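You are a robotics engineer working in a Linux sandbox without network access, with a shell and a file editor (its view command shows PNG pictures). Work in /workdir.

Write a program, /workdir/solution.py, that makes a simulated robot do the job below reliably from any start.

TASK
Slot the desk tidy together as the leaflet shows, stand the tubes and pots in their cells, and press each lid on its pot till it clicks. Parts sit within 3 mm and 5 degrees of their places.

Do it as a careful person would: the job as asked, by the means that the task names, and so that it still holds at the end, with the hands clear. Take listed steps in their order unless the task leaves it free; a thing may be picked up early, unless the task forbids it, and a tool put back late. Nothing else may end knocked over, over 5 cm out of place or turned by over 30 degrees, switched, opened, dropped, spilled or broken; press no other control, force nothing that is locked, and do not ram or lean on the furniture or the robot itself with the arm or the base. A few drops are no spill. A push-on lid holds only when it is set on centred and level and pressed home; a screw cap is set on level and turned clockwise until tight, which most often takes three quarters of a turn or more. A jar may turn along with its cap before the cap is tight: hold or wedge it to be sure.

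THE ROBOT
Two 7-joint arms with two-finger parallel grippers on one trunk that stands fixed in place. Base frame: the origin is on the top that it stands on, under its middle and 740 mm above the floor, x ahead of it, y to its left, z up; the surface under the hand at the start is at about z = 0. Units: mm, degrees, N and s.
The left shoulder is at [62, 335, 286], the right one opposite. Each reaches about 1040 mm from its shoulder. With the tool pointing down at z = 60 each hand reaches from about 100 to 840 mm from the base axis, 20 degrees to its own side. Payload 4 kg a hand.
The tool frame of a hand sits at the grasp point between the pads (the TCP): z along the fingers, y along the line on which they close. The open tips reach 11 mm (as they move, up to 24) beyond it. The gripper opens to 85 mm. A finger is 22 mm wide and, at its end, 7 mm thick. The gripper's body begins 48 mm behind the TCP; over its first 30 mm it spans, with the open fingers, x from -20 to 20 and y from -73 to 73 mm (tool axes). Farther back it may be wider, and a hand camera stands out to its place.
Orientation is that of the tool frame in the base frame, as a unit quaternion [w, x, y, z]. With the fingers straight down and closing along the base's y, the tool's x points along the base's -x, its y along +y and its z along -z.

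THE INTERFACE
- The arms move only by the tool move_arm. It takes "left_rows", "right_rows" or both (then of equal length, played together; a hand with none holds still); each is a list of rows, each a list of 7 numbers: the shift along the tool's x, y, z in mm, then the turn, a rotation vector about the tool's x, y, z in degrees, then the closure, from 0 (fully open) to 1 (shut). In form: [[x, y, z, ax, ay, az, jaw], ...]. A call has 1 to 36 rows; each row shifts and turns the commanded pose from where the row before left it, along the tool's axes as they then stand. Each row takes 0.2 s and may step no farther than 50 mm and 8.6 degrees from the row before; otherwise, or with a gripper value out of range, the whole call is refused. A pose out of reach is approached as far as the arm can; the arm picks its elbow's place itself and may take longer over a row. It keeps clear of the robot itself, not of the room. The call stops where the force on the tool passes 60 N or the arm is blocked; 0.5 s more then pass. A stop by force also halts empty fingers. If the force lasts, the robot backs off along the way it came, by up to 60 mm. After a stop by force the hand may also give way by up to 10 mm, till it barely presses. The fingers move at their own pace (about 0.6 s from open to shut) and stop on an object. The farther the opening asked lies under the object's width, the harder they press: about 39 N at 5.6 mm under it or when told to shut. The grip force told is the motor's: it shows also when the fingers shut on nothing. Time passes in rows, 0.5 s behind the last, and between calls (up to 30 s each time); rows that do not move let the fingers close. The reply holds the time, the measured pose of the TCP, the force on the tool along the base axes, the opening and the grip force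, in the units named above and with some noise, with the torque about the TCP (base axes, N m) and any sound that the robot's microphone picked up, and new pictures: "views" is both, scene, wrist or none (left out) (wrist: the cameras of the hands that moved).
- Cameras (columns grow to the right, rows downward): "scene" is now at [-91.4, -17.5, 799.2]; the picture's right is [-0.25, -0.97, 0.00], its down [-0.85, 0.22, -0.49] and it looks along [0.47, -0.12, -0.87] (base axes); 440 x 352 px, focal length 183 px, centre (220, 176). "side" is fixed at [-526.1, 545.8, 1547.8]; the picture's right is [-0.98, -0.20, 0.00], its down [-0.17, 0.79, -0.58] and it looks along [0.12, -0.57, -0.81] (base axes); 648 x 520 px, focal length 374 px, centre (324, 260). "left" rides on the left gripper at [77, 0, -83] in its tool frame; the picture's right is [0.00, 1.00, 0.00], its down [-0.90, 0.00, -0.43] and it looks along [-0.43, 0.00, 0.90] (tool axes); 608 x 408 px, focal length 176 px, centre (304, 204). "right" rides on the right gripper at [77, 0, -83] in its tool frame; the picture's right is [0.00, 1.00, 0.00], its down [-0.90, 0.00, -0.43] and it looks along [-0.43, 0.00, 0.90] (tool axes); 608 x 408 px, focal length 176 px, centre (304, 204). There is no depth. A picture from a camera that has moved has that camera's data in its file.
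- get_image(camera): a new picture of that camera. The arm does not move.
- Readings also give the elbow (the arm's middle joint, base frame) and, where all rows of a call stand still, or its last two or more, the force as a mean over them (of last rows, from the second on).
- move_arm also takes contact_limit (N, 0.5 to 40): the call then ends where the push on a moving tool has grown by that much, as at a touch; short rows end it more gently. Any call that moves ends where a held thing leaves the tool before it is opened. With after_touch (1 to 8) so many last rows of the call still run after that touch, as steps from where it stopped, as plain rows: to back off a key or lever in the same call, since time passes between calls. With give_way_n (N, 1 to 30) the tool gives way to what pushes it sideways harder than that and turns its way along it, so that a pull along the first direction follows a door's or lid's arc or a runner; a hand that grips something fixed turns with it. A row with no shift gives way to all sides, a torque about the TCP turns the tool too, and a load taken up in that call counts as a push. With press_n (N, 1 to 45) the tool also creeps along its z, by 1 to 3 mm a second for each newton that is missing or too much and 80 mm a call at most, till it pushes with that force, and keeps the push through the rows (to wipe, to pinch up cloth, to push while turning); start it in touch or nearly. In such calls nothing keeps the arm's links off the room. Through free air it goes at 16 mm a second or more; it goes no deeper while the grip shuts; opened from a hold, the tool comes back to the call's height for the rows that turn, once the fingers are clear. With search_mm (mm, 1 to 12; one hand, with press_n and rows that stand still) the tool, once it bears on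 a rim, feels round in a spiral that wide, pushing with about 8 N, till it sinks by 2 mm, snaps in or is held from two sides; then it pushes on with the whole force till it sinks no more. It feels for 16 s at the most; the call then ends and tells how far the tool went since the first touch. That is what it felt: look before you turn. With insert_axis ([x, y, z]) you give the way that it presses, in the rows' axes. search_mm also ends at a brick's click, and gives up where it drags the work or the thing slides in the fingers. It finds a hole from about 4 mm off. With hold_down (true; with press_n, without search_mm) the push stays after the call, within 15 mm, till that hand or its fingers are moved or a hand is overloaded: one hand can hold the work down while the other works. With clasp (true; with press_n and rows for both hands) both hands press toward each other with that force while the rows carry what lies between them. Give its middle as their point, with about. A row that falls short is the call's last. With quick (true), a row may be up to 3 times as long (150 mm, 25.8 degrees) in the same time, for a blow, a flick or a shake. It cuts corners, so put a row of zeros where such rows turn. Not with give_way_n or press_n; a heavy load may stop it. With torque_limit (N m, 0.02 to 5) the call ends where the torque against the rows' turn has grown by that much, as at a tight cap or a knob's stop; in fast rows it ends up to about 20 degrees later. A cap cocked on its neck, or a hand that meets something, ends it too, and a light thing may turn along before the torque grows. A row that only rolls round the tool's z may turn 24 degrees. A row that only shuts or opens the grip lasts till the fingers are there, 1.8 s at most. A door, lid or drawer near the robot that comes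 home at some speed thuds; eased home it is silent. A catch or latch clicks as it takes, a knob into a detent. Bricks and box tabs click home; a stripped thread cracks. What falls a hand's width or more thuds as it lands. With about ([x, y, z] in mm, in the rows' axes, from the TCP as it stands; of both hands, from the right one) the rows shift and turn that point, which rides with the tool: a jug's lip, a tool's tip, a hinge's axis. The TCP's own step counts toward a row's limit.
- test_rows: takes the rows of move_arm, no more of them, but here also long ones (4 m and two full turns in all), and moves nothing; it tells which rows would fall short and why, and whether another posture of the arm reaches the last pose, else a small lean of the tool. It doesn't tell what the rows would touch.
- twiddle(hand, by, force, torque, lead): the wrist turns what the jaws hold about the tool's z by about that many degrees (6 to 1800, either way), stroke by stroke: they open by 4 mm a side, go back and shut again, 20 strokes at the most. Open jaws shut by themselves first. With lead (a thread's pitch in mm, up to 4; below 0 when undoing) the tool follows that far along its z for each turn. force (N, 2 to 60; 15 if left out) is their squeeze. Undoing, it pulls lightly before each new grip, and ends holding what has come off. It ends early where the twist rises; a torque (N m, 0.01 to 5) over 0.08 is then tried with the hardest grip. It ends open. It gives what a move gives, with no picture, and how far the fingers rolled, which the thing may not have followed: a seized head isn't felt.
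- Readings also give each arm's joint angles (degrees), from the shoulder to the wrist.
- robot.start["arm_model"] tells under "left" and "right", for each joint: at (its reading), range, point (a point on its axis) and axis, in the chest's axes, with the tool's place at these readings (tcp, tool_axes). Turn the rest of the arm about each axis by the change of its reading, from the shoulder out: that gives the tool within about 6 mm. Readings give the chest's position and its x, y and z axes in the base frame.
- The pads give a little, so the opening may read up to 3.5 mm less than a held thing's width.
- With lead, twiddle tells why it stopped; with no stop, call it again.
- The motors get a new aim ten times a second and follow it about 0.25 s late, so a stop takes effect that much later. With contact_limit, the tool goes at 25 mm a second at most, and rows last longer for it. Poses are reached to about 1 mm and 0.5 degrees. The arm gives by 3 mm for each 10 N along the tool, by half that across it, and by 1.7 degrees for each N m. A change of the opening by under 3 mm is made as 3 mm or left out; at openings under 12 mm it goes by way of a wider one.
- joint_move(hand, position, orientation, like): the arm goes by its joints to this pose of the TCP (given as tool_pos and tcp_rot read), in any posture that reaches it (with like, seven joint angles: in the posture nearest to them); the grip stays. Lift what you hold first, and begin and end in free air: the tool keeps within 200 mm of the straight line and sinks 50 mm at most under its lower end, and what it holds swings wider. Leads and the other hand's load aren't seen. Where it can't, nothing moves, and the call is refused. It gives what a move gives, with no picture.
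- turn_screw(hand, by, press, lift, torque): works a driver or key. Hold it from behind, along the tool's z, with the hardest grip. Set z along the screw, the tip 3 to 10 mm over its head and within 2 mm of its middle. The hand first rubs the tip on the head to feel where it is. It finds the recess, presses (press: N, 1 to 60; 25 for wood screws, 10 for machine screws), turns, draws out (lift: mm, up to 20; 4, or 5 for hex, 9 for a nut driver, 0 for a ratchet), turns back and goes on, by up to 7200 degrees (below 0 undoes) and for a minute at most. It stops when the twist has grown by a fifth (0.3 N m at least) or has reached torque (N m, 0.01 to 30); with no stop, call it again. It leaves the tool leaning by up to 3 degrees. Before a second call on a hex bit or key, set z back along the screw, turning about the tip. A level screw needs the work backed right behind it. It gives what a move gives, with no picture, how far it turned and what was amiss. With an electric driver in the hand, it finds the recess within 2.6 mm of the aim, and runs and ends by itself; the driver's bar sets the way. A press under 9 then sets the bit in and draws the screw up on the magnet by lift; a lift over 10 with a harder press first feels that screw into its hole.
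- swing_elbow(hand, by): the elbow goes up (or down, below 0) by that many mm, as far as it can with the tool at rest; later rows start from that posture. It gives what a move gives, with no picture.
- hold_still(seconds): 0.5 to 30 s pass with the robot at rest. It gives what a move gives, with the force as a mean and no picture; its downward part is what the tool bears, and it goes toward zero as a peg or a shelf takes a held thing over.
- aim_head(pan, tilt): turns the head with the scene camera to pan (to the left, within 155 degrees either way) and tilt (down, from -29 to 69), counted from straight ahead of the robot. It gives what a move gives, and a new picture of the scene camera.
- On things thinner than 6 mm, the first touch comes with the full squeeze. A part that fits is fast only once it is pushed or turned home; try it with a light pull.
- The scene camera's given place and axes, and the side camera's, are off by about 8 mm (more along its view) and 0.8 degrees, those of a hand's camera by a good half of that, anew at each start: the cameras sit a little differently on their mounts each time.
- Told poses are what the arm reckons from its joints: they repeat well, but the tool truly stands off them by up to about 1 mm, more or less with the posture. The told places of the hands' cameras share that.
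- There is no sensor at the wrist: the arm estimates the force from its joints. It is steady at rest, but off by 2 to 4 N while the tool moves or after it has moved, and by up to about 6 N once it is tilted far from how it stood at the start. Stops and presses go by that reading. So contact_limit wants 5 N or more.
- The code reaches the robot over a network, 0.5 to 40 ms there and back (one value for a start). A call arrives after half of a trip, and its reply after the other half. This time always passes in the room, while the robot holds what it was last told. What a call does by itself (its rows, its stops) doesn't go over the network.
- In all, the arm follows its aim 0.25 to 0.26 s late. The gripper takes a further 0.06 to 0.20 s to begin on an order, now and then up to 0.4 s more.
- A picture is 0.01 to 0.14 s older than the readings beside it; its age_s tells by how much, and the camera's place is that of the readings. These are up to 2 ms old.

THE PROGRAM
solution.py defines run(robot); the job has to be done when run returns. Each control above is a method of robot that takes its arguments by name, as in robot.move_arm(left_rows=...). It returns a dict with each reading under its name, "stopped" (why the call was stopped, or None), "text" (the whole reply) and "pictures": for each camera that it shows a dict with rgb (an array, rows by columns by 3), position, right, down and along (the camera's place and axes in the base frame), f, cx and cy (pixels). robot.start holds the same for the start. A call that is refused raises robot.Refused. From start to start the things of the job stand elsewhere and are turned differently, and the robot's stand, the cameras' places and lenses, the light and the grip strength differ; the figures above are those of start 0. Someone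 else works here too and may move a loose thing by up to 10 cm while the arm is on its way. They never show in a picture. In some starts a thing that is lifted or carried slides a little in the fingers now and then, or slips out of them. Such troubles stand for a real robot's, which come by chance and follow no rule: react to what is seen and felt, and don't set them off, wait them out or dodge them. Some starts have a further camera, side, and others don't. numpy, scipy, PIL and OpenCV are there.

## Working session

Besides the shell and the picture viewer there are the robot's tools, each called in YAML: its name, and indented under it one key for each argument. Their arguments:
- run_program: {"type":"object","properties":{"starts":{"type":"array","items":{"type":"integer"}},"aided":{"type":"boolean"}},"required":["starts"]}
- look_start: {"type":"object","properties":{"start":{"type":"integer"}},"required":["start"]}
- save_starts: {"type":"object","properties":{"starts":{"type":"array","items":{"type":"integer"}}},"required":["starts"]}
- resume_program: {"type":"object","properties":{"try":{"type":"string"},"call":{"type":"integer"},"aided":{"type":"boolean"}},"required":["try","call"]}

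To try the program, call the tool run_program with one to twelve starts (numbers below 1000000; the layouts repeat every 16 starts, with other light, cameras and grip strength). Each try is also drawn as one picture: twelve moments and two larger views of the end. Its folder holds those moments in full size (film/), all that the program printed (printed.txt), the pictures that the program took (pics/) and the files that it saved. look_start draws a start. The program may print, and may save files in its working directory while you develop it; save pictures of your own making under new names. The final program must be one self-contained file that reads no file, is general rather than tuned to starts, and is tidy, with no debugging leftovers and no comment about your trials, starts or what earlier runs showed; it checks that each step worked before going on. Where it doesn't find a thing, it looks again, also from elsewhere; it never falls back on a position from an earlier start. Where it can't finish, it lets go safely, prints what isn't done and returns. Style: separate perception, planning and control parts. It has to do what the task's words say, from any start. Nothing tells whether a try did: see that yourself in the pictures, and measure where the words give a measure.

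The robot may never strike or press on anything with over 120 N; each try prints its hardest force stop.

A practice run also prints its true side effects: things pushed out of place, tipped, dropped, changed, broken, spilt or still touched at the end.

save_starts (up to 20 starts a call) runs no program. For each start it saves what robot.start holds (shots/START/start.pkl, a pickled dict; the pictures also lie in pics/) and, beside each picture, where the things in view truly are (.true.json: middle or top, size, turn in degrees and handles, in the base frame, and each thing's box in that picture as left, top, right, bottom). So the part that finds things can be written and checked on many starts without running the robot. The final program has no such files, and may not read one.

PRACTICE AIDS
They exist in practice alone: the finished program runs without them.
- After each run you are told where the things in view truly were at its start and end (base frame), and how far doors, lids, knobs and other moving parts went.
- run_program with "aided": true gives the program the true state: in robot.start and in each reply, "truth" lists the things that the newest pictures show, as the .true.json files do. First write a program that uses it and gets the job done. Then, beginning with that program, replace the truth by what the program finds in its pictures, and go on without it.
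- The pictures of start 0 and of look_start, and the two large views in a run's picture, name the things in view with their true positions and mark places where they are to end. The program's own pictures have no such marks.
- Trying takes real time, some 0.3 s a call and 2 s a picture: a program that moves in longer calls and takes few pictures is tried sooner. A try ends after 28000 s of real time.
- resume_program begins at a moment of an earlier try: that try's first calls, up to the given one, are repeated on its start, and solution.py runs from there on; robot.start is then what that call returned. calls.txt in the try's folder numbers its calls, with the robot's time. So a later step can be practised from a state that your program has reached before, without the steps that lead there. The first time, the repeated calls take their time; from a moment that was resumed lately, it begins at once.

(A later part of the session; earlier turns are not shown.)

```bash
cd /workdir; cat dev/src/00_head.py dev/src/05_robot.py dev/src/10_kit.py dev/src/40_arm.py
```

```text
"""Assembles the desk tidy: panels into the base, tubes and pots into their cells, lids on the pots.

Units are mm, degrees and N.  A hand's heading is the compass direction in which its camera looks
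when the fingers point down.  The base's own axes are u (across the grooves) and v (along them,
away from the red edge).
"""
import contextlib
import itertools
import math
from dataclasses import dataclass, field, replace
from functools import lru_cache, partial

import cv2
import numpy as np
from scipy.ndimage import gaussian_filter1d
from scipy.optimize import least_squares
from scipy.spatial import ConvexHull, KDTree
from scipy.spatial.transform import Rotation

# ======================================================================================
# Geometry
# ======================================================================================

DOWN = np.diag([-1.0, 1.0, -1.0])
UP = np.array([0.0, 0.0, 1.0])


def first(pair):
    return pair[0]


def wrap(angle):
    return (angle + 180.0) % 360.0 - 180.0


def turn(vector):
    return Rotation.from_rotvec(vector, degrees=True).as_matrix()


def turn_vector(matrix):
    return Rotation.from_matrix(matrix).as_rotvec(degrees=True)


def about_z(angle):
    c, s = math.cos(math.radians(angle)), math.sin(math.radians(angle))
    return np.array([[c, -s, 0.0], [s, c, 0.0], [0.0, 0.0, 1.0]])


def bearing(vector):
    return math.degrees(math.atan2(vector[1], vector[0]))


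def unit(vectors):
    return vectors / np.maximum(np.linalg.norm(vectors, axis=-1, keepdims=True), 1e-9)


@dataclass
class Pose:
    """A rigid frame: its origin and its axes (columns)."""
    pos: np.ndarray
    rot: np.ndarray

    def __post_init__(self):
        self.pos = np.array(self.pos, float)

    def __matmul__(self, other):
        return Pose(self.apply(other.pos), self.rot @ other.rot)

    def apply(self, points):
        return np.asarray(points, float) @ self.rot.T + self.pos

    def local(self, points):
        return (np.asarray(points, float) - self.pos) @ self.rot

    def inverse(self):
        return Pose(-self.pos @ self.rot, self.rot.T)

    def shifted(self, by):
        return Pose(self.pos + by, self.rot)

    def at_height(self, z):
        return Pose([self.pos[0], self.pos[1], z], self.rot)

    def nudged(self, six):
        """The frame after a shift and a turn in its own axes."""
        return self @ Pose(six[:3], turn(six[3:]))

    @property
    def yaw(self):
        return bearing(self.rot[:, 0])

    @property
    def tilt(self):
        return math.degrees(math.acos(np.clip(self.rot[2, 2], -1.0, 1.0)))

    @property
    def heading(self):
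        return bearing(self.rot[:, 1]) - 90.0


def level(x, y, z, yaw=0.0):
    return Pose([x, y, z], about_z(yaw))


def spun(pose, angle):
    return pose @ level(0.0, 0.0, 0.0, angle)


def pointing_down(pos, heading, lean=0.0):
    """A tool pose with the fingers down, leaning toward the heading by so many degrees."""
    return Pose(pos, about_z(heading) @ turn([0.0, -lean, 0.0]) @ DOWN)


class Solid:
    """The convex hull of some points."""

    def __init__(self, points):
        planes = np.unique(ConvexHull(points).equations.round(4), axis=0)
        self.normals, self.offsets = planes[:, :3], planes[:, 3]

    def entry(self, eye, points, margin=0.0):
        """At what share of the way to each point a ray from the eye meets the solid, grown by the margin."""
        outside = self.normals @ eye + self.offsets - margin
        closing = (eye - points) @ self.normals.T
        crossing = outside / np.where(np.abs(closing) < 1e-9, 1e-9, closing)
        enter = np.where(closing > -1e-9, crossing, 0.0).max(-1)
        return np.where(enter < np.where(closing > -1e-9, np.inf, crossing).min(-1), enter, np.inf)

    def hides(self, eye, points, margin=0.0):
        return self.entry(eye, points, margin) < 1.0


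def circle(radius, z, count=24):
    angle = np.arange(count) * 2 * np.pi / count
    return np.stack([radius * np.cos(angle), radius * np.sin(angle), np.full(count, float(z))], -1)


def cylinder(radius, low, high, count=32):
    return np.r_[circle(radius, low, count), circle(radius, high, count)]


def block(half, top):
    return np.array(list(itertools.product((-half[0], half[0]), (-half[1], half[1]), (0.0, top))))


def apart(first, second):
    """How far two poses are apart as seen from above."""
    return float(np.linalg.norm(first.pos[:2] - second.pos[:2]))


# ======================================================================================
# The hand, in the tool's frame
# ======================================================================================

FULL_OPENING = 85.0
CAMERA_MOUNT = Pose([77.0, 0.0, -82.6], np.array([[0.0, 1.0, 0.0], [-0.9026, 0.0, -0.4305],
                                                  [-0.4305, 0.0, 0.9026]]).T)
CAMERA_AND_WRIST = np.array([[[30, -25, -125], [97, 25, -72]], [[-48, -48, -360], [48, 48, -200]]], float)


def tip_reach(opening):
    """How far the finger tips stand beyond the TCP."""
    return float(np.interp(opening, [0, 20, 45, 55, 70, 85], [24.3, 24.2, 22.0, 20.2, 16.5, 11.0]))


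@lru_cache(maxsize=64)
def gripper_boxes(opening):
    """The gripper as boxes, each given by two opposite corners."""
    tip, gap = tip_reach(opening), opening / 2
    boxes = [[[-20, -42, -100], [20, 42, -48]], [[-38, -38, -200], [38, 38, -90]], [[-56, -18, -125], [-30, 18, -77]]]
    spans = [(11, gap, gap + 7.5, tip - 7, tip), (11, gap, gap + 12.5, tip - 42, tip - 7),
             (14, gap, gap + 33, tip - 54, tip - 42)]
    inner, outer = np.linspace(gap, 5, 5), np.linspace(gap + 33, 63 + 0.12 * opening, 5)
    z = np.linspace(tip - 54, -90, 5)
    spans += [(19.5, inner[i], outer[i], z[i], z[i - 1]) for i in range(1, 5)]
    boxes += [[[-x, side * y0, z0], [x, side * y1, z1]] for x, y0, y1, z0, z1 in spans for side in (-1, 1)]
    return np.array(boxes, float)


# ======================================================================================
# The kit, as the leaflet shows it
# ======================================================================================

PITCH = 56.0
BOARD = 4.0
NOTCH = 4.6
FLUTE = 7.6
BASE_HALF = (100.0, 75.5)
BASE_TOP = 15.0
FRONT_STRIPE = 72.0
GROOVE_FLOOR = 7.0
GROOVE_HALF = (3.3, 68.5)
GROOVES = (-1.5 * PITCH, -0.5 * PITCH, 0.5 * PITCH, 1.5 * PITCH)
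RACK_PITCH = 34.0
RACK_TOP = 14.0
RACK_FLOOR = 6.0
LEAFLET_FOOT, LEAFLET_SLOPE, LEAFLET_ENDS = 75.0, 1.3, (-230, 600)
CUP_RADIUS = 22.0
CUP_BORE = 18.5
LID_DISC = 11.0
KNOB_RADIUS = 7.1
PLUG = 6.0
COLOURS = {"purple": (280.0, 48.0), "teal": (179.0, 22.0), "blue": (216.0, 17.0),
           "yellow": (52.0, 15.0), "orange": (25.0, 11.0), "red": (3.0, 12.0)}


@dataclass(eq=False)
class Part:
    """A part's frame lies in the middle of its underside; `home` is that frame in the base's.

    Each kind gives the `corners` of its hull, points `filling` its coloured body and the `outline` of its top."""
    name: str
    home: Pose
    height: float

    @property
    def middle(self):
        return self.height / 2 * UP


@dataclass(eq=False)
class Panel(Part):
    """Its x is across the board, its y along it and uphill; `height` is that of its middle.

    The corrugation that shows in its top edge runs along x = `zigzag`.  A notch is given by its y
    and the heights between which it runs; `shade` is how much browner than wood its faces are."""
    half_length: float
    slope: float
    zigzag: float
    notches: list
    shade: tuple
    width = BOARD

    def top(self, y):
        return self.height + self.slope * y

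    def corners(self):
        return np.array([[x, y, z] for x in (-BOARD / 2, BOARD / 2) for y in (-self.half_length, self.half_length)
                         for z in (0.0, self.top(y))])

    def border(self, grown=0.0):
        """The corners of its middle plane, in order round it."""
        ends = self.half_length + grown
        return np.array([[0.0, -ends, -grown], [0.0, -ends, self.top(-ends) + grown],
                         [0.0, ends, self.top(ends) + grown], [0.0, ends, -grown]])

    def filling(self):
        front_low, front_high, back_high, back_low = self.border(-4.0)
        return np.linspace(np.linspace(front_low, front_high, 3), np.linspace(back_low, back_high, 3), 7).reshape(-1, 3)

    def outline(self):
        return np.array([[x, y, self.top(y)] for x in (-BOARD / 2, BOARD / 2)
                         for y in np.linspace(-self.half_length, self.half_length, round(self.half_length / 2.5))])

    def laid_flat(self, pose, z):
        """The pose turned the shortest way till the panel lies flat, with its middle at the height z."""
        axes = Rotation.align_vectors([math.copysign(1.0, pose.rot[2, 0]) * UP], [pose.rot[:, 0]])[0].as_matrix() @ pose.rot
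        return Pose([*pose.apply(self.middle)[:2], z], axes) @ level(*-self.middle)


@dataclass(eq=False)
class Cup(Part):
    """A tube or a pot; its colour is a hue and how far the light may shift that."""
    colour: tuple
    width = 2 * CUP_RADIUS

    def corners(self):
        return np.r_[circle(CUP_RADIUS, 0.0, 12), circle(CUP_RADIUS, self.height, 12)]

    def filling(self):
        return np.concatenate([circle(CUP_RADIUS - 3.0, z, 6) for z in np.linspace(3.0, self.height - 5.0, 4)])

    def outline(self):
        return circle(CUP_RADIUS, self.height, 32)


@dataclass(eq=False)
class Lid(Part):
    colour: tuple
    pot: Cup
    width = 2 * KNOB_RADIUS

    def corners(self):
        return np.r_[circle(CUP_RADIUS, PLUG, 12), circle(CUP_RADIUS, LID_DISC, 12), circle(KNOB_RADIUS, self.height, 6)]

    def filling(self):
        return np.concatenate([circle(radius, (PLUG + LID_DISC) / 2, 10) for radius in (15.0, CUP_RADIUS - 1.5)])

    def outline(self):
        return np.r_[circle(CUP_RADIUS, LID_DISC), circle(KNOB_RADIUS, self.height, 8)]


SLOPING = [Panel(f"sloping panel {number}", level(u, 0.0, GROOVE_FLOOR), 56.0, 68.0, 0.25, -0.7,
                 [(-PITCH, 25.0, 38.0), (0.0, 32.0, 52.0), (PITCH, 39.0, 66.0)], (0.07, 0.8))
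           for number, u in enumerate(GROOVES, 1)]
SLOTTED = [Panel(f"{name} slotted panel", level(0.0, row * PITCH, BASE_TOP, 90.0), height, 96.0, 0.0, 0.6,
                 [(u, 0.0, height / 2) for u in GROOVES], (-0.75, -0.15))
           for name, row, height in (("tall", 1, 62.0), ("medium", 0, 48.0), ("low", -1, 34.0))]
TUBES = [Cup(f"{name} tube", level(column * PITCH, PITCH / 2, BASE_TOP), height, COLOURS[name])
         for name, column, height in (("purple", 1, 88.0), ("teal", 0, 100.0), ("blue", -1, 112.0))]
POTS = [Cup(f"{name} pot", level(column * PITCH, -PITCH / 2, BASE_TOP), 62.0, COLOURS[name])
        for name, column in (("red", -1), ("orange", 0), ("yellow", 1))]
LIDS = [Lid(f"{pot.name} lid", pot.home.shifted((pot.height - PLUG) * UP), 26.0, pot.colour, pot) for pot in POTS]
PARTS = SLOPING + SLOTTED + TUBES + POTS + LIDS


@dataclass(eq=False)
class Rack:
    """A tray with a row of panels along its x."""
    name: str
    half: tuple
    panels: list

    def seat(self, panel):
        return level(RACK_PITCH * (self.panels.index(panel) - (len(self.panels) - 1) / 2), 0.0, RACK_FLOOR)


RACKS = [Rack("rack of sloping panels", (63.3, 76.6), SLOPING), Rack("rack of slotted panels", (46.0, 104.6), SLOTTED[::-1])]


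@dataclass
class Scene:
    """What is known of the table: loose parts have a pose on it, fitted ones a pose in the base's frame.

    `bumps` are points where the fingers have lately been stopped or have found no hold."""
    base: Pose = None
    racks: dict = field(default_factory=dict)
    loose: dict = field(default_factory=dict)
    fitted: dict = field(default_factory=dict)
    bumps: list = field(default_factory=list)

    def poses(self, but=()):
        poses = {**self.loose, **{part: self.base @ pose for part, pose in self.fitted.items()}}
        return {part: pose for part, pose in poses.items() if part not in but}

    def seat(self, panel):
        """Where a panel stands in its rack."""
        return next(pose @ rack.seat(panel) for rack, pose in self.racks.items() if panel in rack.panels)

    def leaflets(self):
        """The corners of the wedge that the leaflets take up, leaning back behind the slotted panels."""
        return self.racks[RACKS[1]].apply([[LEAFLET_FOOT + back, y, z] for y in LEAFLET_ENDS
                                           for back, z in ((-12.0, 0.0), (200.0, 0.0), (190.0, 200.0 * LEAFLET_SLOPE))])

    def trays(self, top=BASE_TOP):
        """The corners of the base and of the racks."""
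        return [self.base.apply(block(BASE_HALF, top)), *(pose.apply(block(rack.half, top)) for rack, pose in self.racks.items())]

    def solids(self, but=()):
        return [Solid(pose.apply(part.corners())) for part, pose in self.poses(but).items()]


# ======================================================================================
# Control
# ======================================================================================

GIVE = 0.38


class Arm:
    """One arm: its readings, its moves and its camera."""

    def __init__(self, robot, side):
        self.robot, self.side = robot, side
        self.mirror = 1.0 if side == "left" else -1.0
        self.mount = CAMERA_MOUNT
        self.hold = None
        self.reply = robot.start
        self.aim = self.pose
        self.asked = self.opening
        joints = np.array(robot.start["arm_model"][side]["point"]) + robot.start["chest position"]
        self.shoulder = np.array([*joints[0, :2], joints[1, 2]])
        self.upper_arm = np.linalg.norm(joints[3] - joints[1])
        self.forearm = np.linalg.norm(joints[5] - joints[3])
        self.hand_length = np.linalg.norm(self.pose.pos - joints[5])

    @property
    def pose(self):
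        w, x, y, z = self.reply[f"{self.side}_tcp_rot"]
        return Pose(self.reply[f"{self.side}_tool_pos"], Rotation.from_quat([x, y, z, w]).as_matrix())

    @property
    def opening(self):
        return self.reply[f"{self.side}_opening"]

    @property
    def force(self):
        return np.array(self.reply[f"{self.side}_contact_force"])

    @property
    def joints(self):
        return np.array(self.reply[f"{self.side}_joint angles"])

    @property
    def tips(self):
        """The ends of the two fingers."""
        return self.pose.apply([[0.0, side * (self.opening / 2 + 4.0), tip_reach(self.opening)] for side in (-1, 1)])

    @property
    def has_dropped(self):
        """Whether the fingers have closed on where the held part was."""
        return bool(self.hold) and self.opening < min(self.hold.opening - 2.2, self.asked + 2.0)

    def posture(self, tool):
        """The joint angles for a pose, with the elbow up; None out of reach."""
        wrist = tool.pos - self.hand_length * tool.rot[:, 2] - self.shoulder
        span, a, b = np.linalg.norm(wrist), self.upper_arm, self.forearm
        bend = (span ** 2 - a ** 2 - b ** 2) / (2 * a * b)
        if not -0.81 < bend < 0.97:
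            return None
        elbow = math.degrees(math.acos(bend))
        lift = math.degrees(math.acos(wrist[2] / span) - math.acos((span ** 2 + a ** 2 - b ** 2) / (2 * a * span)))
        hand = (about_z(bearing(wrist)) @ turn([0.0, lift + elbow, 0.0])).T @ tool.rot
        twist = (bearing(hand[:, 2]) + 90.0) % 180.0 - 90.0
        hand = about_z(-twist) @ hand
        return np.array([-self.mirror * bearing(wrist), lift, 0.0, elbow, self.mirror * twist,
                         bearing(hand[[2, 0], 2]), wrap(180.0 + self.mirror * bearing(hand[1, 1::-1]))])

    def way(self, tool):
        """The bearing of the wrist from the shoulder."""
        return bearing(tool.pos - self.hand_length * tool.rot[:, 2] - self.shoulder)

    def roll(self, tool):
        """The angle of the last joint."""
        return wrap(180.0 + self.mirror * (self.way(tool) - tool.heading))

    def _rows(self, poses):
        closure = float(np.clip(1.0 - self.asked / FULL_OPENING, 0.0, 1.0))
        rows, before = [], self.aim
        for pose in poses:
            step = before.inverse() @ pose
            rows.append([*map(float, step.pos), *map(float, turn_vector(step.rot)), closure])
            before = pose
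        return rows

    def follow(self, poses, **options):
        """Moves through the poses, one a row.  Returns why it stopped early, or None."""
        for begin in range(0, len(poses), 36):
            part = poses[begin:begin + 36]
            self.reply = self.robot.move_arm(**{f"{self.side}_rows": self._rows(part)}, **options)
            way = np.linalg.norm(part[-1].pos - self.aim.pos)
            off = part[-1].inverse() @ self.pose
            six = np.r_[off.pos, turn_vector(off.rot)]
            short = np.linalg.norm(six[:3]) > 6.0 or np.linalg.norm(six[3:]) > 3.0
            if self.reply["stopped"] or "press_n" in options or short:
                self.aim = self.pose
                return self.reply["stopped"] or (None if "press_n" in options else "fell short")
            # Rows are steps from the pose last commanded, which is known only by where the tool got to.
            trust = 0.7 if way > 60.0 else 0.3
            self.aim = part[-1].nudged(six * np.repeat([trust, 0.3 * trust], 3))
        return None

    def move(self, goal, step=40.0, **options):
        return self.follow(straight(self.aim, goal, step), **options)

    def settle(self, goal, within=0.5, angle=0.4, tries=4):
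        """Trims the aim till the measured pose is at the goal."""
        for _ in range(tries):
            shift, twist = goal.pos - self.pose.pos, turn_vector(goal.rot @ self.pose.rot.T)
            if np.linalg.norm(shift[:2]) < within and abs(shift[2]) < 1.0 and np.abs(twist).max() < angle:
                break
            trim = np.where(np.abs(twist) < 0.8 * angle, 0.0, 0.6 * twist)
            self.move(Pose(self.aim.pos + 0.6 * shift, turn(trim) @ self.aim.rot))

    def guide(self, start, poses, **options):
        """Follows the poses with the trim that the tool has got at the start."""
        trim = start.inverse() @ self.aim
        return self.follow([pose @ trim for pose in poses], **options)

    def press(self, force, **options):
        """Presses straight down and eases off again.  Returns whether a click was heard."""
        self.follow([self.aim] * 10, press_n=force, **options)
        sounds = " ".join(line for line in self.reply["text"].splitlines() if "heard" in line)
        self.aim = self.pose.shifted(-GIVE * max(0.0, self.force[2]) * UP)
        self.move(self.pose, 4.0)
        return "snap" in sounds or "click" in sounds

    def grip(self, opening):
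        self.asked = opening
        self.follow([self.aim] * 3)

    def look(self):
        self.follow([self.aim], views="wrist")
        picture = self.reply["pictures"][self.side]
        axes = np.array([picture["right"], picture["down"], picture["along"]]).T
        tool = Pose(self.pose.pos, Rotation.from_matrix(axes @ CAMERA_MOUNT.rot.T).as_matrix())
        return View(picture, tool, self.opening, self.mount)

    def swing_to(self, goal):
        """Goes to a pose in free air by the joints, which also brings a strayed elbow back up."""
        joints = self.posture(goal)
        if joints is not None:
            x, y, z, w = Rotation.from_matrix(goal.rot).as_quat()
            with contextlib.suppress(self.robot.Refused):
                self.reply = self.robot.joint_move(hand=self.side, position=goal.pos.tolist(),
                                                   orientation=[w, x, y, z], like=joints.tolist())
                self.aim = self.pose

    def travel(self, goal, height):
        """Goes over to the goal, at the height at least.  Returns why it didn't get there, or None."""
        load = np.linalg.norm(self.hold.grasp.pos) if self.hold else 0.0
        swing = not self.hold and (apart(self.aim, goal) > 220.0 or abs(self.joints[2]) > 25.0)
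        for _ in range(3):
            if swing:
                start, end = (pose.at_height(max(pose.pos[2], SWINGING_HEIGHT + load)) for pose in (self.aim, goal))
                self.move(start)
                self.swing_to(kept_off(self, end))
            stopped = self.follow(route(self, goal, height))
            swing = stopped == "fell short"
            if not swing:
                break
        return stopped
```

```bash
cd /workdir; dev/build.sh dev/rec.py
```

```text
2359 solution.py
```

run_program:
  starts: [43,52,59,20]
  aided: true

```text
start 43: the program ran to its end; ended at 740 s after 508 calls; force stops 0; side effects: none; picture: runs/018_start43/film.png
truly, at the start (base frame, mm): grooved base middle [310.0, -54.0, 8.0], turned -86.0 degrees; sloping panel middle [355.0, 213.0, 43.0], turned -90.0 degrees; sloping panel middle [355.0, 179.0, 43.0], turned -90.0 degrees; sloping panel middle [355.0, 145.0, 43.0], turned -90.0 degrees; sloping panel middle [355.0, 111.0, 43.0], turned -90.0 degrees; low slotted panel middle [436.0, -50.0, 23.0], turned -90.0 degrees; medium slotted panel middle [470.0, -50.0, 30.0], turned -90.0 degrees; tall slotted panel middle [504.0, -50.0, 37.0], turned -90.0 degrees; blue pen tube middle [574.0, -342.0, 56.0], turned -114.0 degrees; teal pen tube middle [470.0, -226.0, 50.0], turned -97.0 degrees; purple pen tube middle [375.0, -238.0, 44.0], turned -7.0 degrees; red little pot middle [168.0, -248.0, 31.0], turned 24.0 degrees; orange little pot middle [164.0, -167.0, 31.0], turned 118.0 degrees; yellow little pot middle [495.0, -314.0, 31.0], turned -78.0 degrees; red pot lid middle [124.0, 59.0, 13.0], turned -70.0 degrees; orange pot lid middle [478.0, 91.0, 13.0], turned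 -90.0 degrees
truly, at the end (base frame, mm): grooved base middle [316.0, -55.0, 8.0], turned -86.0 degrees; sloping panel middle [311.0, 28.0, 44.0], turned -86.0 degrees; sloping panel middle [315.0, -28.0, 44.0], turned -86.0 degrees; sloping panel middle [318.0, -83.0, 44.0], turned -86.0 degrees; sloping panel middle [322.0, -139.0, 44.0], turned -86.0 degrees; low slotted panel middle [260.0, -59.0, 32.0], turned -86.0 degrees; medium slotted panel middle [316.0, -56.0, 39.0], turned -86.0 degrees; tall slotted panel middle [373.0, -52.0, 46.0], turned -86.0 degrees; blue pen tube middle [340.0, 0.0, 71.0], turned -76.0 degrees; teal pen tube middle [344.0, -54.0, 65.0], turned -60.0 degrees; purple pen tube middle [348.0, -111.0, 59.0], turned 38.0 degrees; red little pot middle [284.0, -3.0, 46.0], turned -3.0 degrees; orange little pot middle [288.0, -58.0, 46.0], turned -175.0 degrees; yellow little pot middle [291.0, -114.0, 46.0], turned -45.0 degrees; red pot lid middle [284.0, -3.0, 84.0], turned -106.0 degrees; orange pot lid middle [288.0, -58.0, 84.0], turned -86.0 degrees
time 739.9 views 126

start 52: the program ran to its end; ended at 969 s after 657 calls; force stops 0; side effects: none; picture: runs/018_start52/film.png
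truly, at the start (base frame, mm): grooved base middle [170.0, -32.0, 8.0], turned 75.0 degrees; sloping panel middle [355.0, 263.0, 43.0], turned -90.0 degrees; sloping panel middle [355.0, 229.0, 43.0], turned -90.0 degrees; sloping panel middle [355.0, 195.0, 43.0], turned -90.0 degrees; sloping panel middle [355.0, 161.0, 43.0], turned -90.0 degrees; low slotted panel middle [436.0, 0.0, 23.0], turned -90.0 degrees; medium slotted panel middle [470.0, 0.0, 30.0], turned -90.0 degrees; tall slotted panel middle [504.0, 0.0, 37.0], turned -90.0 degrees; blue pen tube middle [572.0, -292.0, 56.0], turned 44.0 degrees; teal pen tube middle [426.0, -278.0, 50.0], turned -140.0 degrees; purple pen tube middle [469.0, -201.0, 44.0], turned 31.0 degrees; red little pot middle [362.0, -192.0, 31.0], turned -88.0 degrees; orange little pot middle [166.0, -218.0, 31.0], turned -76.0 degrees; yellow little pot middle [336.0, -301.0, 31.0], turned 115.0 degrees; red pot lid middle [159.0, 185.0, 13.0], turned -42.0 degrees; orange pot lid middle [328.0, 83.0, 13.0], turned -105.0 degrees
truly, at the end (base frame, mm): grooved base middle [169.0, -29.0, 8.0], turned 75.0 degrees; sloping panel middle [147.0, -110.0, 44.0], turned 75.0 degrees; sloping panel middle [162.0, -56.0, 44.0], turned 75.0 degrees; sloping panel middle [177.0, -2.0, 44.0], turned 75.0 degrees; sloping panel middle [192.0, 52.0, 44.0], turned 75.0 degrees; low slotted panel middle [224.0, -44.0, 32.0], turned 75.0 degrees; medium slotted panel middle [170.0, -30.0, 39.0], turned 75.0 degrees; tall slotted panel middle [115.0, -15.0, 46.0], turned 75.0 degrees; blue pen tube middle [130.0, -75.0, 71.0], turned 118.0 degrees; teal pen tube middle [144.0, -22.0, 65.0], turned -75.0 degrees; purple pen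 tube middle [158.0, 33.0, 59.0], turned -64.0 degrees; red little pot middle [183.0, -91.0, 46.0], turned -13.0 degrees; orange little pot middle [197.0, -36.0, 46.0], turned -41.0 degrees; yellow little pot middle [212.0, 17.0, 46.0], turned 171.0 degrees; red pot lid middle [183.0, -91.0, 84.0], turned -57.0 degrees; orange pot lid middle [197.0, -36.0, 84.0], turned -100.0 degrees
time 969.4 views 142

start 59: the program ran to its end; ended at 792 s after 566 calls; force stops 0; side effects: none; picture: runs/018_start59/film.png
truly, at the start (base frame, mm): grooved base middle [310.0, -54.0, 8.0], turned -86.0 degrees; sloping panel middle [355.0, 213.0, 43.0], turned -90.0 degrees; sloping panel middle [355.0, 179.0, 43.0], turned -90.0 degrees; sloping panel middle [355.0, 145.0, 43.0], turned -90.0 degrees; sloping panel middle [355.0, 111.0, 43.0], turned -90.0 degrees; low slotted panel middle [436.0, -50.0, 23.0], turned -90.0 degrees; medium slotted panel middle [470.0, -50.0, 30.0], turned -90.0 degrees; tall slotted panel middle [504.0, -50.0, 37.0], turned -90.0 degrees; blue pen tube middle [574.0, -342.0, 56.0], turned -114.0 degrees; teal pen tube middle [470.0, -226.0, 50.0], turned -97.0 degrees; purple pen tube middle [375.0, -238.0, 44.0], turned -7.0 degrees; red little pot middle [168.0, -248.0, 31.0], turned 24.0 degrees; orange little pot middle [164.0, -167.0, 31.0], turned 118.0 degrees; yellow little pot middle [495.0, -314.0, 31.0], turned -78.0 degrees; red pot lid middle [124.0, 59.0, 13.0], turned -70.0 degrees; orange pot lid middle [478.0, 91.0, 13.0], turned -90.0 degrees
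truly, at the end (base frame, mm): grooved base middle [316.0, -56.0, 8.0], turned -87.0 degrees; sloping panel middle [310.0, 28.0, 44.0], turned -87.0 degrees; sloping panel middle [314.0, -28.0, 44.0], turned -86.0 degrees; sloping panel middle [317.0, -84.0, 44.0], turned -87.0 degrees; sloping panel middle [320.0, -140.0, 44.0], turned -87.0 degrees; low slotted panel middle [259.0, -60.0, 32.0], turned -87.0 degrees; medium slotted panel middle [316.0, -57.0, 39.0], turned -87.0 degrees; tall slotted panel middle [371.0, -53.0, 46.0], turned -87.0 degrees; blue pen tube middle [341.0, 1.0, 71.0], turned -72.0 degrees; teal pen tube middle [342.0, -56.0, 65.0], turned -64.0 degrees; purple pen tube middle [346.0, -111.0, 59.0], turned 36.0 degrees; red little pot middle [284.0, -3.0, 46.0], turned -4.0 degrees; orange little pot middle [287.0, -59.0, 46.0], turned -179.0 degrees; yellow little pot middle [291.0, -115.0, 46.0], turned -44.0 degrees; red pot lid middle [284.0, -3.0, 84.0], turned -107.0 degrees; orange pot lid middle [287.0, -59.0, 84.0], turned -88.0 degrees
time 792.3 views 130

start 20: the program ran to its end; ended at 918 s after 573 calls; force stops 0; side effects: none; picture: runs/018_start20/film.png
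truly, at the start (base frame, mm): grooved base middle [170.0, -32.0, 8.0], turned 75.0 degrees; sloping panel middle [355.0, 263.0, 43.0], turned -90.0 degrees; sloping panel middle [355.0, 229.0, 43.0], turned -90.0 degrees; sloping panel middle [355.0, 195.0, 43.0], turned -90.0 degrees; sloping panel middle [355.0, 161.0, 43.0], turned -90.0 degrees; low slotted panel middle [436.0, 0.0, 23.0], turned -90.0 degrees; medium slotted panel middle [470.0, 0.0, 30.0], turned -90.0 degrees; tall slotted panel middle [504.0, 0.0, 37.0], turned -90.0 degrees; blue pen tube middle [572.0, -292.0, 56.0], turned 44.0 degrees; teal pen tube middle [426.0, -278.0, 50.0], turned -140.0 degrees; purple pen tube middle [469.0, -201.0, 44.0], turned 31.0 degrees; red little pot middle [362.0, -192.0, 31.0], turned -88.0 degrees; orange little pot middle [166.0, -218.0, 31.0], turned -76.0 degrees; yellow little pot middle [336.0, -301.0, 31.0], turned 115.0 degrees; red pot lid middle [159.0, 185.0, 13.0], turned -42.0 degrees; orange pot lid middle [328.0, 83.0, 13.0], turned -105.0 degrees
truly, at the end (base frame, mm): grooved base middle [165.0, -30.0, 8.0], turned 74.0 degrees; sloping panel middle [143.0, -111.0, 44.0], turned 74.0 degrees; sloping panel middle [158.0, -57.0, 44.0], turned 74.0 degrees; sloping panel middle [173.0, -3.0, 44.0], turned 74.0 degrees; sloping panel middle [188.0, 50.0, 44.0], turned 74.0 degrees; low slotted panel middle [219.0, -46.0, 32.0], turned 74.0 degrees; medium slotted panel middle [166.0, -30.0, 39.0], turned 74.0 degrees; tall slotted panel middle [112.0, -15.0, 46.0], turned 74.0 degrees; blue pen tube middle [125.0, -76.0, 71.0], turned 118.0 degrees; teal pen tube middle [140.0, -22.0, 65.0], turned -76.0 degrees; purple pen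 tube middle [154.0, 31.0, 59.0], turned 176.0 degrees; red little pot middle [177.0, -91.0, 46.0], turned -14.0 degrees; orange little pot middle [192.0, -39.0, 46.0], turned -41.0 degrees; yellow little pot middle [208.0, 16.0, 46.0], turned 169.0 degrees; red pot lid middle [177.0, -91.0, 84.0], turned -57.0 degrees; orange pot lid middle [192.0, -39.0, 84.0], turned -101.0 degrees
time 918.1 views 138
```

```bash
cd /workdir; dev/sm.sh 018 220
```

```text
== 018_start20 time 918.1 views 138 
[] 0 v-1 swing [27 13 -15 86 3 82 138] -> [-15 -1 14 98 0 83 40] [0.1 0.1 -0.3] 5.7 None
[] 47 v7 swing [84 5 -2 119 12 63 -127] -> [-4 0 29 97 0 83 42] [-0.1 0.1 0.1] 9.2 None
[sloping panel 2] 178 v26 track s0.82 n242 fl16 moved [0.5 0.4] berr[-1 0.9] 0.0 SLIP[0 0.5 -2 -1 0 0] held err[-0.7 0.4 -0.1] tilt6
[sloping panel 2] 181 v27 track s0.85 n189 fl1 moved [-0.4 0] berr[-0.6 0.9] -0.1 SLIP[0 -0.1 -2.5 -1.8 0 0] held err[-0.5 0.7 0.4] tilt5
[sloping panel 2] 191 v28 seated [-0.6 2.4 -1.1] 0.2 [160 -58.2 54.2] F[-0.4 0.8 4.5] op4.1 SLIP[0 0.2 -2.3 -1.8 0 0] held err[-0.3 0.9 0.8] tilt0
[sloping panel 3] 222 v32 ! ow 5 (left hand): the held thing left the tool; the commanded pose is now the measured one [] [354.2 195.5 205.9] [24 9 0 117 0 54 -24]
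[sloping panel 3] 222 v32 DROPPED [354.2 195.5 205.9] F[0.9 1 -2.1] op0.0 ow 5 (left hand): the held thing left the tool; the commanded pose is now the measured one
[sloping panel 3] 247 v37 searched sloping panel 3 0.66 [354 193.2 18.3] 90 err[-0.3 -0.6 -0.7] tilt90
[low slotted panel] 536 v79 swing [24 12 -43 113 10 59 3] -> [45 -2 -16 124 0 57 -1] [0.4 0.1 0] 2.6 None
[orange pot] 693 v104 swing [51 1 4 122 0 57 102] -> [8 0 41 97 0 83 43] [0.1 -0.3 0] 4.5 None
[yellow pot] 742 v110 swing [65 14 8 107 -2 60 84] -> [-10 -1 18 98 0 83 39] [-0.2 -0.4 0.2] 4.9 None
[yellow pot lid] 856 v126 swing [64 0 -10 123 0 57 -45] -> [7 0 40 97 0 83 43] [-0.3 -0.2 -0.1] 5.1 None
== 018_start43 time 739.9 views 126 
[] 42 v7 swing [66 14 -1 108 11 66 -129] -> [-17 1 15 96 0 83 42] [0 -0.4 0.5] 9.3 None
[sloping panel 3] 206 v35 seated [0.2 1.3 -0.3] 0.1 [316.3 -81.6 57.5] F[-1.1 -0.1 -2.5] op4.0 SLIP[0 0 -4.3 0.3 0 -0] held err[0.5 1.2 0.9] tilt0
[red pot] 476 v86 swing [27 16 -18 104 6 60 51] -> [-20 1 13 96 0 84 43] [0.2 0 0.3] 3.4 None
[yellow pot] 558 v98 swing [70 24 2 92 -1 64 -98] -> [-13 -1 16 98 0 83 39] [-0.1 0 0] 7.6 None
[yellow pot lid] 680 v114 swing [50 3 -7 119 1 58 -33] -> [0 0 33 97 0 83 43] [-0.2 0.1 0.1] 4.5 None
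== 018_start52 time 969.4 views 142 
[] 41 v7 swing [95 4 8 120 11 62 -127] -> [0 0 33 97 0 83 43] [0.1 -0.4 -0.3] 9.2 None
[sloping panel 1] 126 v19 track s0.93 n328 fl0 moved [0.2 -0.1] berr[-0.9 0.6] 0.4 SLIP[0 0.1 -3.5 -1.7 0 0] held err[-0.6 0.1 0.7] tilt6
[sloping panel 1] 128 v20 track s0.95 n293 fl0 moved [-0.8 0.4] berr[-0.1 0.3] 0.4 SLIP[0 0.7 -3 -1.5 0 0] held err[-0.7 0.3 -0.2] tilt4
[sloping panel 1] 135 v21 seated [0.1 2.2 0.7] 0.2 [147.1 -112 56.5] F[-1.6 -1.7 1.5] op4.0 SLIP[0 0.7 -3 -1.5 0 0] held err[-0.3 0.4 0.1] tilt0
[sloping panel 3] 219 v33 track s0.92 n207 fl0 moved [0.2 0.2] berr[-1.3 0.8] -0.5 SLIP[0 0.2 0 0.3 0 -0] held err[-0.3 0.6 -0.1] tilt4
[teal tube] 486 v77 swing [75 -4 0 126 0 58 -15] -> [-2 -1 27 98 1 83 39] [0.2 -0.2 0] 5.3 None
[teal tube] 525 v82 swing [44 10 -35 114 7 58 23] -> [55 -2 -14 125 0 57 21] [0.3 0.3 -0.2] 2.1 None
[teal tube] 536 v83 shifted [141.8 -23.3 107.1] F[0.4 0.7 0] op43.2 [0 -1.5 0]
[teal tube] 554 v84 shifted [143.7 -23.1 106.7] F[0.8 -0.8 0.1] op43.2 [1.4 0.2 0]
[red pot] 622 v95 refound s0.37 n59 fl5 moved [32.6 134] berr[-32.6 -132.3] -0.1 held err[-0.7 0.1 0.8] tilt1
[red pot] 646 v97 shifted [181.2 -90.8 85.4] F[-0.3 0.3 0.1] op43.2 [-0.8 -1.1 0]
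[orange pot] 657 v98 swing [46 1 0 121 0 57 104] -> [4 0 37 97 0 83 43] [0.1 -0.2 0.1] 4.3 None
[orange pot] 704 v104 shifted [196.9 -36.4 85.3] F[0.1 -2.8 0.9] op43.2 [-1.4 0 0]
[yellow pot] 714 v105 swing [65 14 8 107 -2 60 85] -> [-12 -1 17 98 0 83 39] [0.1 -0.4 0.2] 4.8 None
[yellow pot] 721 v105 swing [4 0 37 97 0 83 42] -> [23 2 18 121 -1 57 -24] [-0.2 -0.5 -0.2] 4.2 None
[yellow pot] 764 v111 shifted [209.7 17.7 85.5] F[0.4 0.1 -0.4] op43.2 [-1.5 -0.1 0]
[yellow pot] 780 v112 shifted [211.4 15.3 86.4] F[0.5 -0.7 0.2] op43.2 [0.8 -1.7 0]
[yellow pot] 796 v113 shifted [209.8 17 85.9] F[-0.3 0.7 0.9] op43.5 [-1.1 1.4 0]
[red pot lid] 855 v123 shifted [184.3 -90.3 110.9] F[-0.4 0.2 -0.6] op14.8 [2.6 1.6 0]
[yellow pot lid] 895 v129 swing [63 0 -11 122 0 57 -44] -> [6 0 39 97 0 83 43] [0 -0.2 0.1] 5.1 None
[yellow pot lid] 945 v134 shifted [211.1 17.3 107.3] F[-1.8 -2.9 1.1] op14.5 [-0.5 -1.7 0]
[yellow pot lid] 964 v141 swing [56 1 -4 122 0 57 15] -> [-16 -1 13 97 0 83 39] [0.5 0 0.1] 4.6 None
== 018_start59 time 792.3 views 130 
[] 42 v7 swing [66 12 -1 109 11 66 -130] -> [-16 0 17 96 0 83 43] [-0.3 0.1 0.5] 9.3 None
[] 53 v7 swing [-23 0 6 97 0 83 39] -> [42 3 -14 90 1 87 35] [-0.4 -0.1 0.4] 4.1 None
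[blue tube] 482 v86 shifted [340.3 1.4 114.3] F[-0.8 -0.9 1.9] op43.2 [0.1 1.4 0]
[red pot] 547 v93 shifted [285.8 -2.6 86.6] F[0.4 0.7 1.1] op43.2 [1.1 1.6 0]
[yellow pot] 588 v100 swing [70 24 1 92 0 65 -98] -> [-17 -1 13 98 0 83 39] [-0.2 -0.3 -0.1] 7.5 None
[red pot lid] 670 v111 shifted [284.9 -2 105.4] F[0.4 1.3 3.8] op14.8 [1 -1.1 0]
[yellow pot lid] 713 v117 swing [46 2 -6 121 0 57 -9] -> [0 0 33 97 0 83 43] [-0.5 -0.3 -0.3] 4.2 None
[yellow pot lid] 766 v122 shifted [290.7 -115.2 106.7] F[1.3 0.6 1.5] op14.8 [-0.9 1.2 0]
```

```bash
cd /workdir; dev/lg.sh 018_start52 | sed -n '/PART teal/,$p' | cut -c1-200 | grep -v confirm | head -90
```

```text
484 v77 PART teal tube right 12 [0 0 95.1] 0 220.0 210.0
486 v77 swing [75 -4 0 126 0 58 -15] -> [-2 -1 27 98 1 83 39] [0.2 -0.2 0] 5.3 None
503 v79 grip [425.4 -278.5 94.9] F[-0.4 0 1.2] op43.2 
509 v80 track s0.68 n170 fl83 moved [-0.7 -1.1] berr[-0.6 2.2] 0.1 held err[-0.8 -0.2 -0.4] tilt0
511 v81 track s0.49 n79 fl68 moved [-0.7 0.3] berr[0.1 1.6] 0.1 held err[-1 -0.4 -0.6] tilt0
519 v82 seated [0.7 0.6 -2.1] 0.2 [143.3 -20.8 107.6] F[0.8 0 6.8] op43.2 held err[-1 -0.2 2.3] tilt0
525 v82 swing [44 10 -35 114 7 58 23] -> [55 -2 -14 125 0 57 21] [0.3 0.3 -0.2] 2.1 None
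529 v83 track s0.76 n169 fl97 moved [-0.8 0.7] berr[0.2 1.2] 0.1 
529 v83 inspect teal tube s0.78 n75 fl0 [1.5 0.4] TRUE[2 -0.6 0] tilt0
536 v83 shifted [141.8 -23.3 107.1] F[0.4 0.7 0] op43.2 [0 -1.5 0]
542 v84 track s0.77 n169 fl93 moved [0 -0.1] berr[0.3 1.1] -0.2 
542 v84 inspect teal tube s0.77 n74 fl0 [-0.6 1.3] TRUE[-0.2 -0.1 0] tilt0
554 v84 shifted [143.7 -23.1 106.7] F[0.8 -0.8 0.1] op43.2 [1.4 0.2 0]
561 v85 track s0.78 n173 fl95 moved [0 0.1] berr[0.2 1.1] -0.0 
561 v85 inspect teal tube s0.77 n74 fl0 [0.4 -0.4] TRUE[0.3 -2 0] tilt0
561 v85 PART blue tube right 6 [0 0 100.1] 0 180.0 180.0
576 v87 grip [570.7 -291.8 100.5] F[0.6 -0.1 1.4] op43.2 
582 v88 track s0.86 n209 fl98 moved [0.8 -0.9] berr[-0.6 2] -0.1 held err[-1.5 -0.3 0] tilt0
584 v89 track s0.77 n163 fl89 moved [-0.9 0.5] berr[0.3 1.4] 0.1 held err[-1.2 -0.5 -0.4] tilt0
593 v90 seated [-0.3 -0.7 -0.3] 0.3 [129.7 -76.3 115] F[0.2 0.7 0.1] op43.2 held err[-1 -0.2 1.5] tilt0
603 v91 track s0.60 n135 fl75 moved [-0.3 0.6] berr[-0.3 1.3] 0.2 
603 v91 inspect blue tube s0.78 n75 fl0 [0.4 -1] TRUE[1.5 -2.2 0] tilt0
603 v91 PART red pot right 18 [0 0 72.6] 0 270.0 270.0
615 v93 grip [361.7 -192.2 73.4] F[1.2 0.2 2] op43.2 
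620 v94 track s0.63 n148 fl85 moved [0.1 -0.3] berr[-0.1 1.6] -0.2 held err[-0.8 0.8 0.9] tilt1
622 v95 track s0.40 n59 fl57 moved [-0.3 0.2] berr[0.2 1.5] -0.2 held err[-0.7 0.1 0.8] tilt1
622 v95 refound s0.37 n59 fl5 moved [32.6 134] berr[-32.6 -132.3] -0.1 held err[-0.7 0.1 0.8] tilt1
628 v96 seated [1 0 -2.9] 0.2 [183.5 -89.7 85.3] F[0 1.3 7.6] op43.2 held err[-0.9 0.5 3.1] tilt0
637 v97 track s0.72 n152 fl76 moved [-0.3 1.1] berr[0.1 0.7] 0.0 
637 v97 inspect red pot s0.99 n95 fl0 [1.3 -0.5] TRUE[1.7 -1.1 0] tilt0
646 v97 shifted [181.2 -90.8 85.4] F[-0.3 0.3 0.1] op43.2 [-0.8 -1.1 0]
653 v98 track s0.72 n153 fl76 moved [-0.1 0.1] berr[0.4 0.6] -0.0 
653 v98 inspect red pot s0.99 n95 fl0 [-0.8 0.4] TRUE[-0.5 -0.6 0] tilt0
653 v98 PART orange pot left 27 [0 0 72.6] 0 350.0 310.0
657 v98 swing [46 1 0 121 0 57 104] -> [4 0 37 97 0 83 43] [0.1 -0.2 0.1] 4.3 None
676 v100 grip [167.3 -217.2 72.6] F[-1.6 -2 1.2] op43.2 
680 v101 track s0.55 n111 fl80 moved [1.3 -0.8] berr[-0.9 1.5] -0.0 held err[-0.6 -0.2 -0.4] tilt0
682 v102 track s0.55 n56 fl46 moved [-0.3 0.1] berr[-0.7 1.5] -0.1 held err[-0.7 -0.7 0.4] tilt0
690 v103 seated [-0.3 -0.5 -2.2] 0.1 [198.6 -35.8 85.2] F[-1.7 -1.5 7.2] op43.5 held err[-0.7 -0.7 2.4] tilt0
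697 v104 track s0.81 n161 fl87 moved [-0.4 0.4] berr[-0.6 1.2] 0.1 
697 v104 inspect orange pot s1.00 n96 fl0 [0.4 -1.3] TRUE[-0.2 -2.1 0] tilt0
704 v104 shifted [196.9 -36.4 85.3] F[0.1 -2.8 0.9] op43.2 [-1.4 0 0]
711 v105 track s0.78 n155 fl88 moved [0.1 0.4] berr[-0.6 1] 0.1 
711 v105 inspect orange pot s1.00 n96 fl0 [0 0.1] TRUE[-0.5 -1.1 0] tilt0
711 v105 PART yellow pot right 28 [0 0 72.6] 0 160.0 140.0
714 v105 swing [65 14 8 107 -2 60 85] -> [-12 -1 17 98 0 83 39] [0.1 -0.4 0.2] 4.8 None
721 v105 swing [4 0 37 97 0 83 42] -> [23 2 18 121 -1 57 -24] [-0.2 -0.5 -0.2] 4.2 None
733 v107 grip [335.6 -300.3 72.7] F[1.1 0.7 1] op43.2 
739 v108 track s0.68 n132 fl53 moved [-1.1 -0.6] berr[0.5 1.8] -0.6 held err[-0.7 -0.3 0.6] tilt0
741 v109 track s0.81 n155 fl35 moved [-0.7 2.1] berr[0.9 -0.1] -0.1 held err[-0.7 -0.2 -0.1] tilt0
747 v110 seated [0.2 -0.3 -2.2] 0.1 [212.7 17.6 85.3] F[-0.2 -1 7.1] op43.5 held err[-0.6 -0.2 2.4] tilt0
754 v111 track s0.70 n153 fl65 moved [-0.1 1.7] berr[0.3 0.3] -0.3 
754 v111 inspect yellow pot s0.88 n84 fl0 [0.4 -1.4] TRUE[0.8 -2.3 0] tilt0
764 v111 shifted [209.7 17.7 85.5] F[0.4 0.1 -0.4] op43.2 [-1.5 -0.1 0]
770 v112 track s0.64 n142 fl79 moved [0.2 -0.1] berr[0.1 1.1] 0.3 
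770 v112 inspect yellow pot s0.89 n85 fl0 [1.4 1.2] TRUE[1.2 -0.1 0] tilt0
780 v112 shifted [211.4 15.3 86.4] F[0.5 -0.7 0.2] op43.2 [0.8 -1.7 0]
787 v113 track s0.67 n145 fl79 moved [0.3 0] berr[0 1.1] 0.1 
787 v113 inspect yellow pot s0.99 n95 fl0 [-1.1 -1.5] TRUE[-1.4 -1.9 0] tilt0
796 v113 shifted [209.8 17 85.9] F[-0.3 0.7 0.9] op43.5 [-1.1 1.4 0]
802 v114 track s0.65 n143 fl84 moved [0 -0] berr[0.2 0.9] 0.1 
802 v114 inspect yellow pot s0.88 n84 fl0 [1.3 0.3] TRUE[1.2 -0.1 0] tilt0
802 v114 PART red pot lid right 8 [0 0 38.2] 0 210.0 120.0
814 v116 grip [158.7 184.6 37.6] F[0 -0.1 1.2] op14.8 
819 v117 track s0.64 n137 fl53 moved [0.3 -7.2] berr[0.1 8.1] -0.0 held err[0.9 -0.3 0.5] tilt1
821 v118 track s0.69 n116 fl42 moved [0.6 8.9] berr[-0.4 -0.2] 0.4 held err[0.5 -0.2 0] tilt1
823 v119 track s0.60 n128 fl48 moved [-0.1 -8.1] berr[0.3 7.8] 0.1 held err[0.7 -0.8 -0.2] tilt1
825 v120 track s0.70 n130 fl52 moved [-0.3 7.7] berr[0.5 -0.1] 0.3 held err[1.3 -0.7 0.3] tilt1
827 v121 track s0.64 n138 fl54 moved [0.5 -8.1] berr[0 8] -0.0 held err[1.1 0.1 0] tilt1
829 v122 track s0.69 n129 fl54 moved [-0.5 7.7] berr[0.5 -0.2] 0.3 held err[1.1 -1 -0.2] tilt1
835 v122 touch [180.2 -91.5 109.8] F[0.3 0.2 1.8] op14.8 TOUCH (([-0.2, 0 , 1.4]), 0.28438477933096945)
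838 v122 ! None ['heard: snap'] [180.5 -91.3 108.3] [57 16 -7 135 4 30 -52]
839 v122 press [180.6 -92.3 109.1] F[0.5 -0.4 0.8] op14.8 (([-0.7, -0.6, 0.7]), 0.030188197252015367)
845 v123 track s0.52 n96 fl62 moved [0.3 -1] berr[0.2 0.8] -0.4 
845 v123 inspect red pot lid s0.98 n51 fl0 [-2.2 2.1] TRUE[-2 1.1 0] tilt0
855 v123 shifted [184.3 -90.3 110.9] F[-0.4 0.2 -0.6] op14.8 [2.6 1.6 0]
861 v124 track s0.51 n91 fl58 moved [-0.3 0.2] berr[0.4 0.4] -0.4 
861 v124 inspect red pot lid s0.96 n50 fl0 [-0.1 -0.4] TRUE[-0.3 -1.6 0] tilt0
861 v124 PART orange pot lid right 6 [0 0 38.2] 0 190.0 120.0
874 v126 grip [327.5 83.5 38.1] F[0.5 -0.2 0.4] op14.8 
878 v127 track s0.72 n155 fl62 moved [0.3 0.6] berr[0 -0.1] -0.2 held err[-0.1 -0.3 0.5] tilt1
880 v128 track s0.84 n127 fl28 moved [-0.9 2] berr[0.8 -0.9] -0.2 held err[-0.3 -0.2 0.5] tilt1
883 v128 touch [197.4 -36.1 110.2] F[0.3 -0.8 0.5] op14.8 TOUCH (([0.4, -0.2, 1.3]), 0.15841535586412286)
886 v128 ! None ['heard: snap'] [197.5 -35.8 105] [62 21 -4 126 3 33 -53]
887 v128 press [197.3 -36.1 105.1] F[0.3 0.4 0.4] op14.8 (([0.3, -0.1, -3.8]), 0.15841535586412286)
893 v129 track s0.56 n114 fl74 moved [-0.1 -0.1] berr[0 1.2] 0.0 
893 v129 inspect orange pot lid s1.00 n52 fl0 [0.6 0.3] TRUE[0.5 -0.9 0] tilt0
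893 v129 PART yellow pot lid left 11 [0 0 38.2] 0 130.0 0.0
895 v129 swing [63 0 -11 122 0 57 -44] -> [6 0 39 97 0 83 43] [0 -0.2 0.1] 5.1 None
912 v131 grip [507.2 275 38.1] F[-1.1 -3.1 0.8] op14.5 
```

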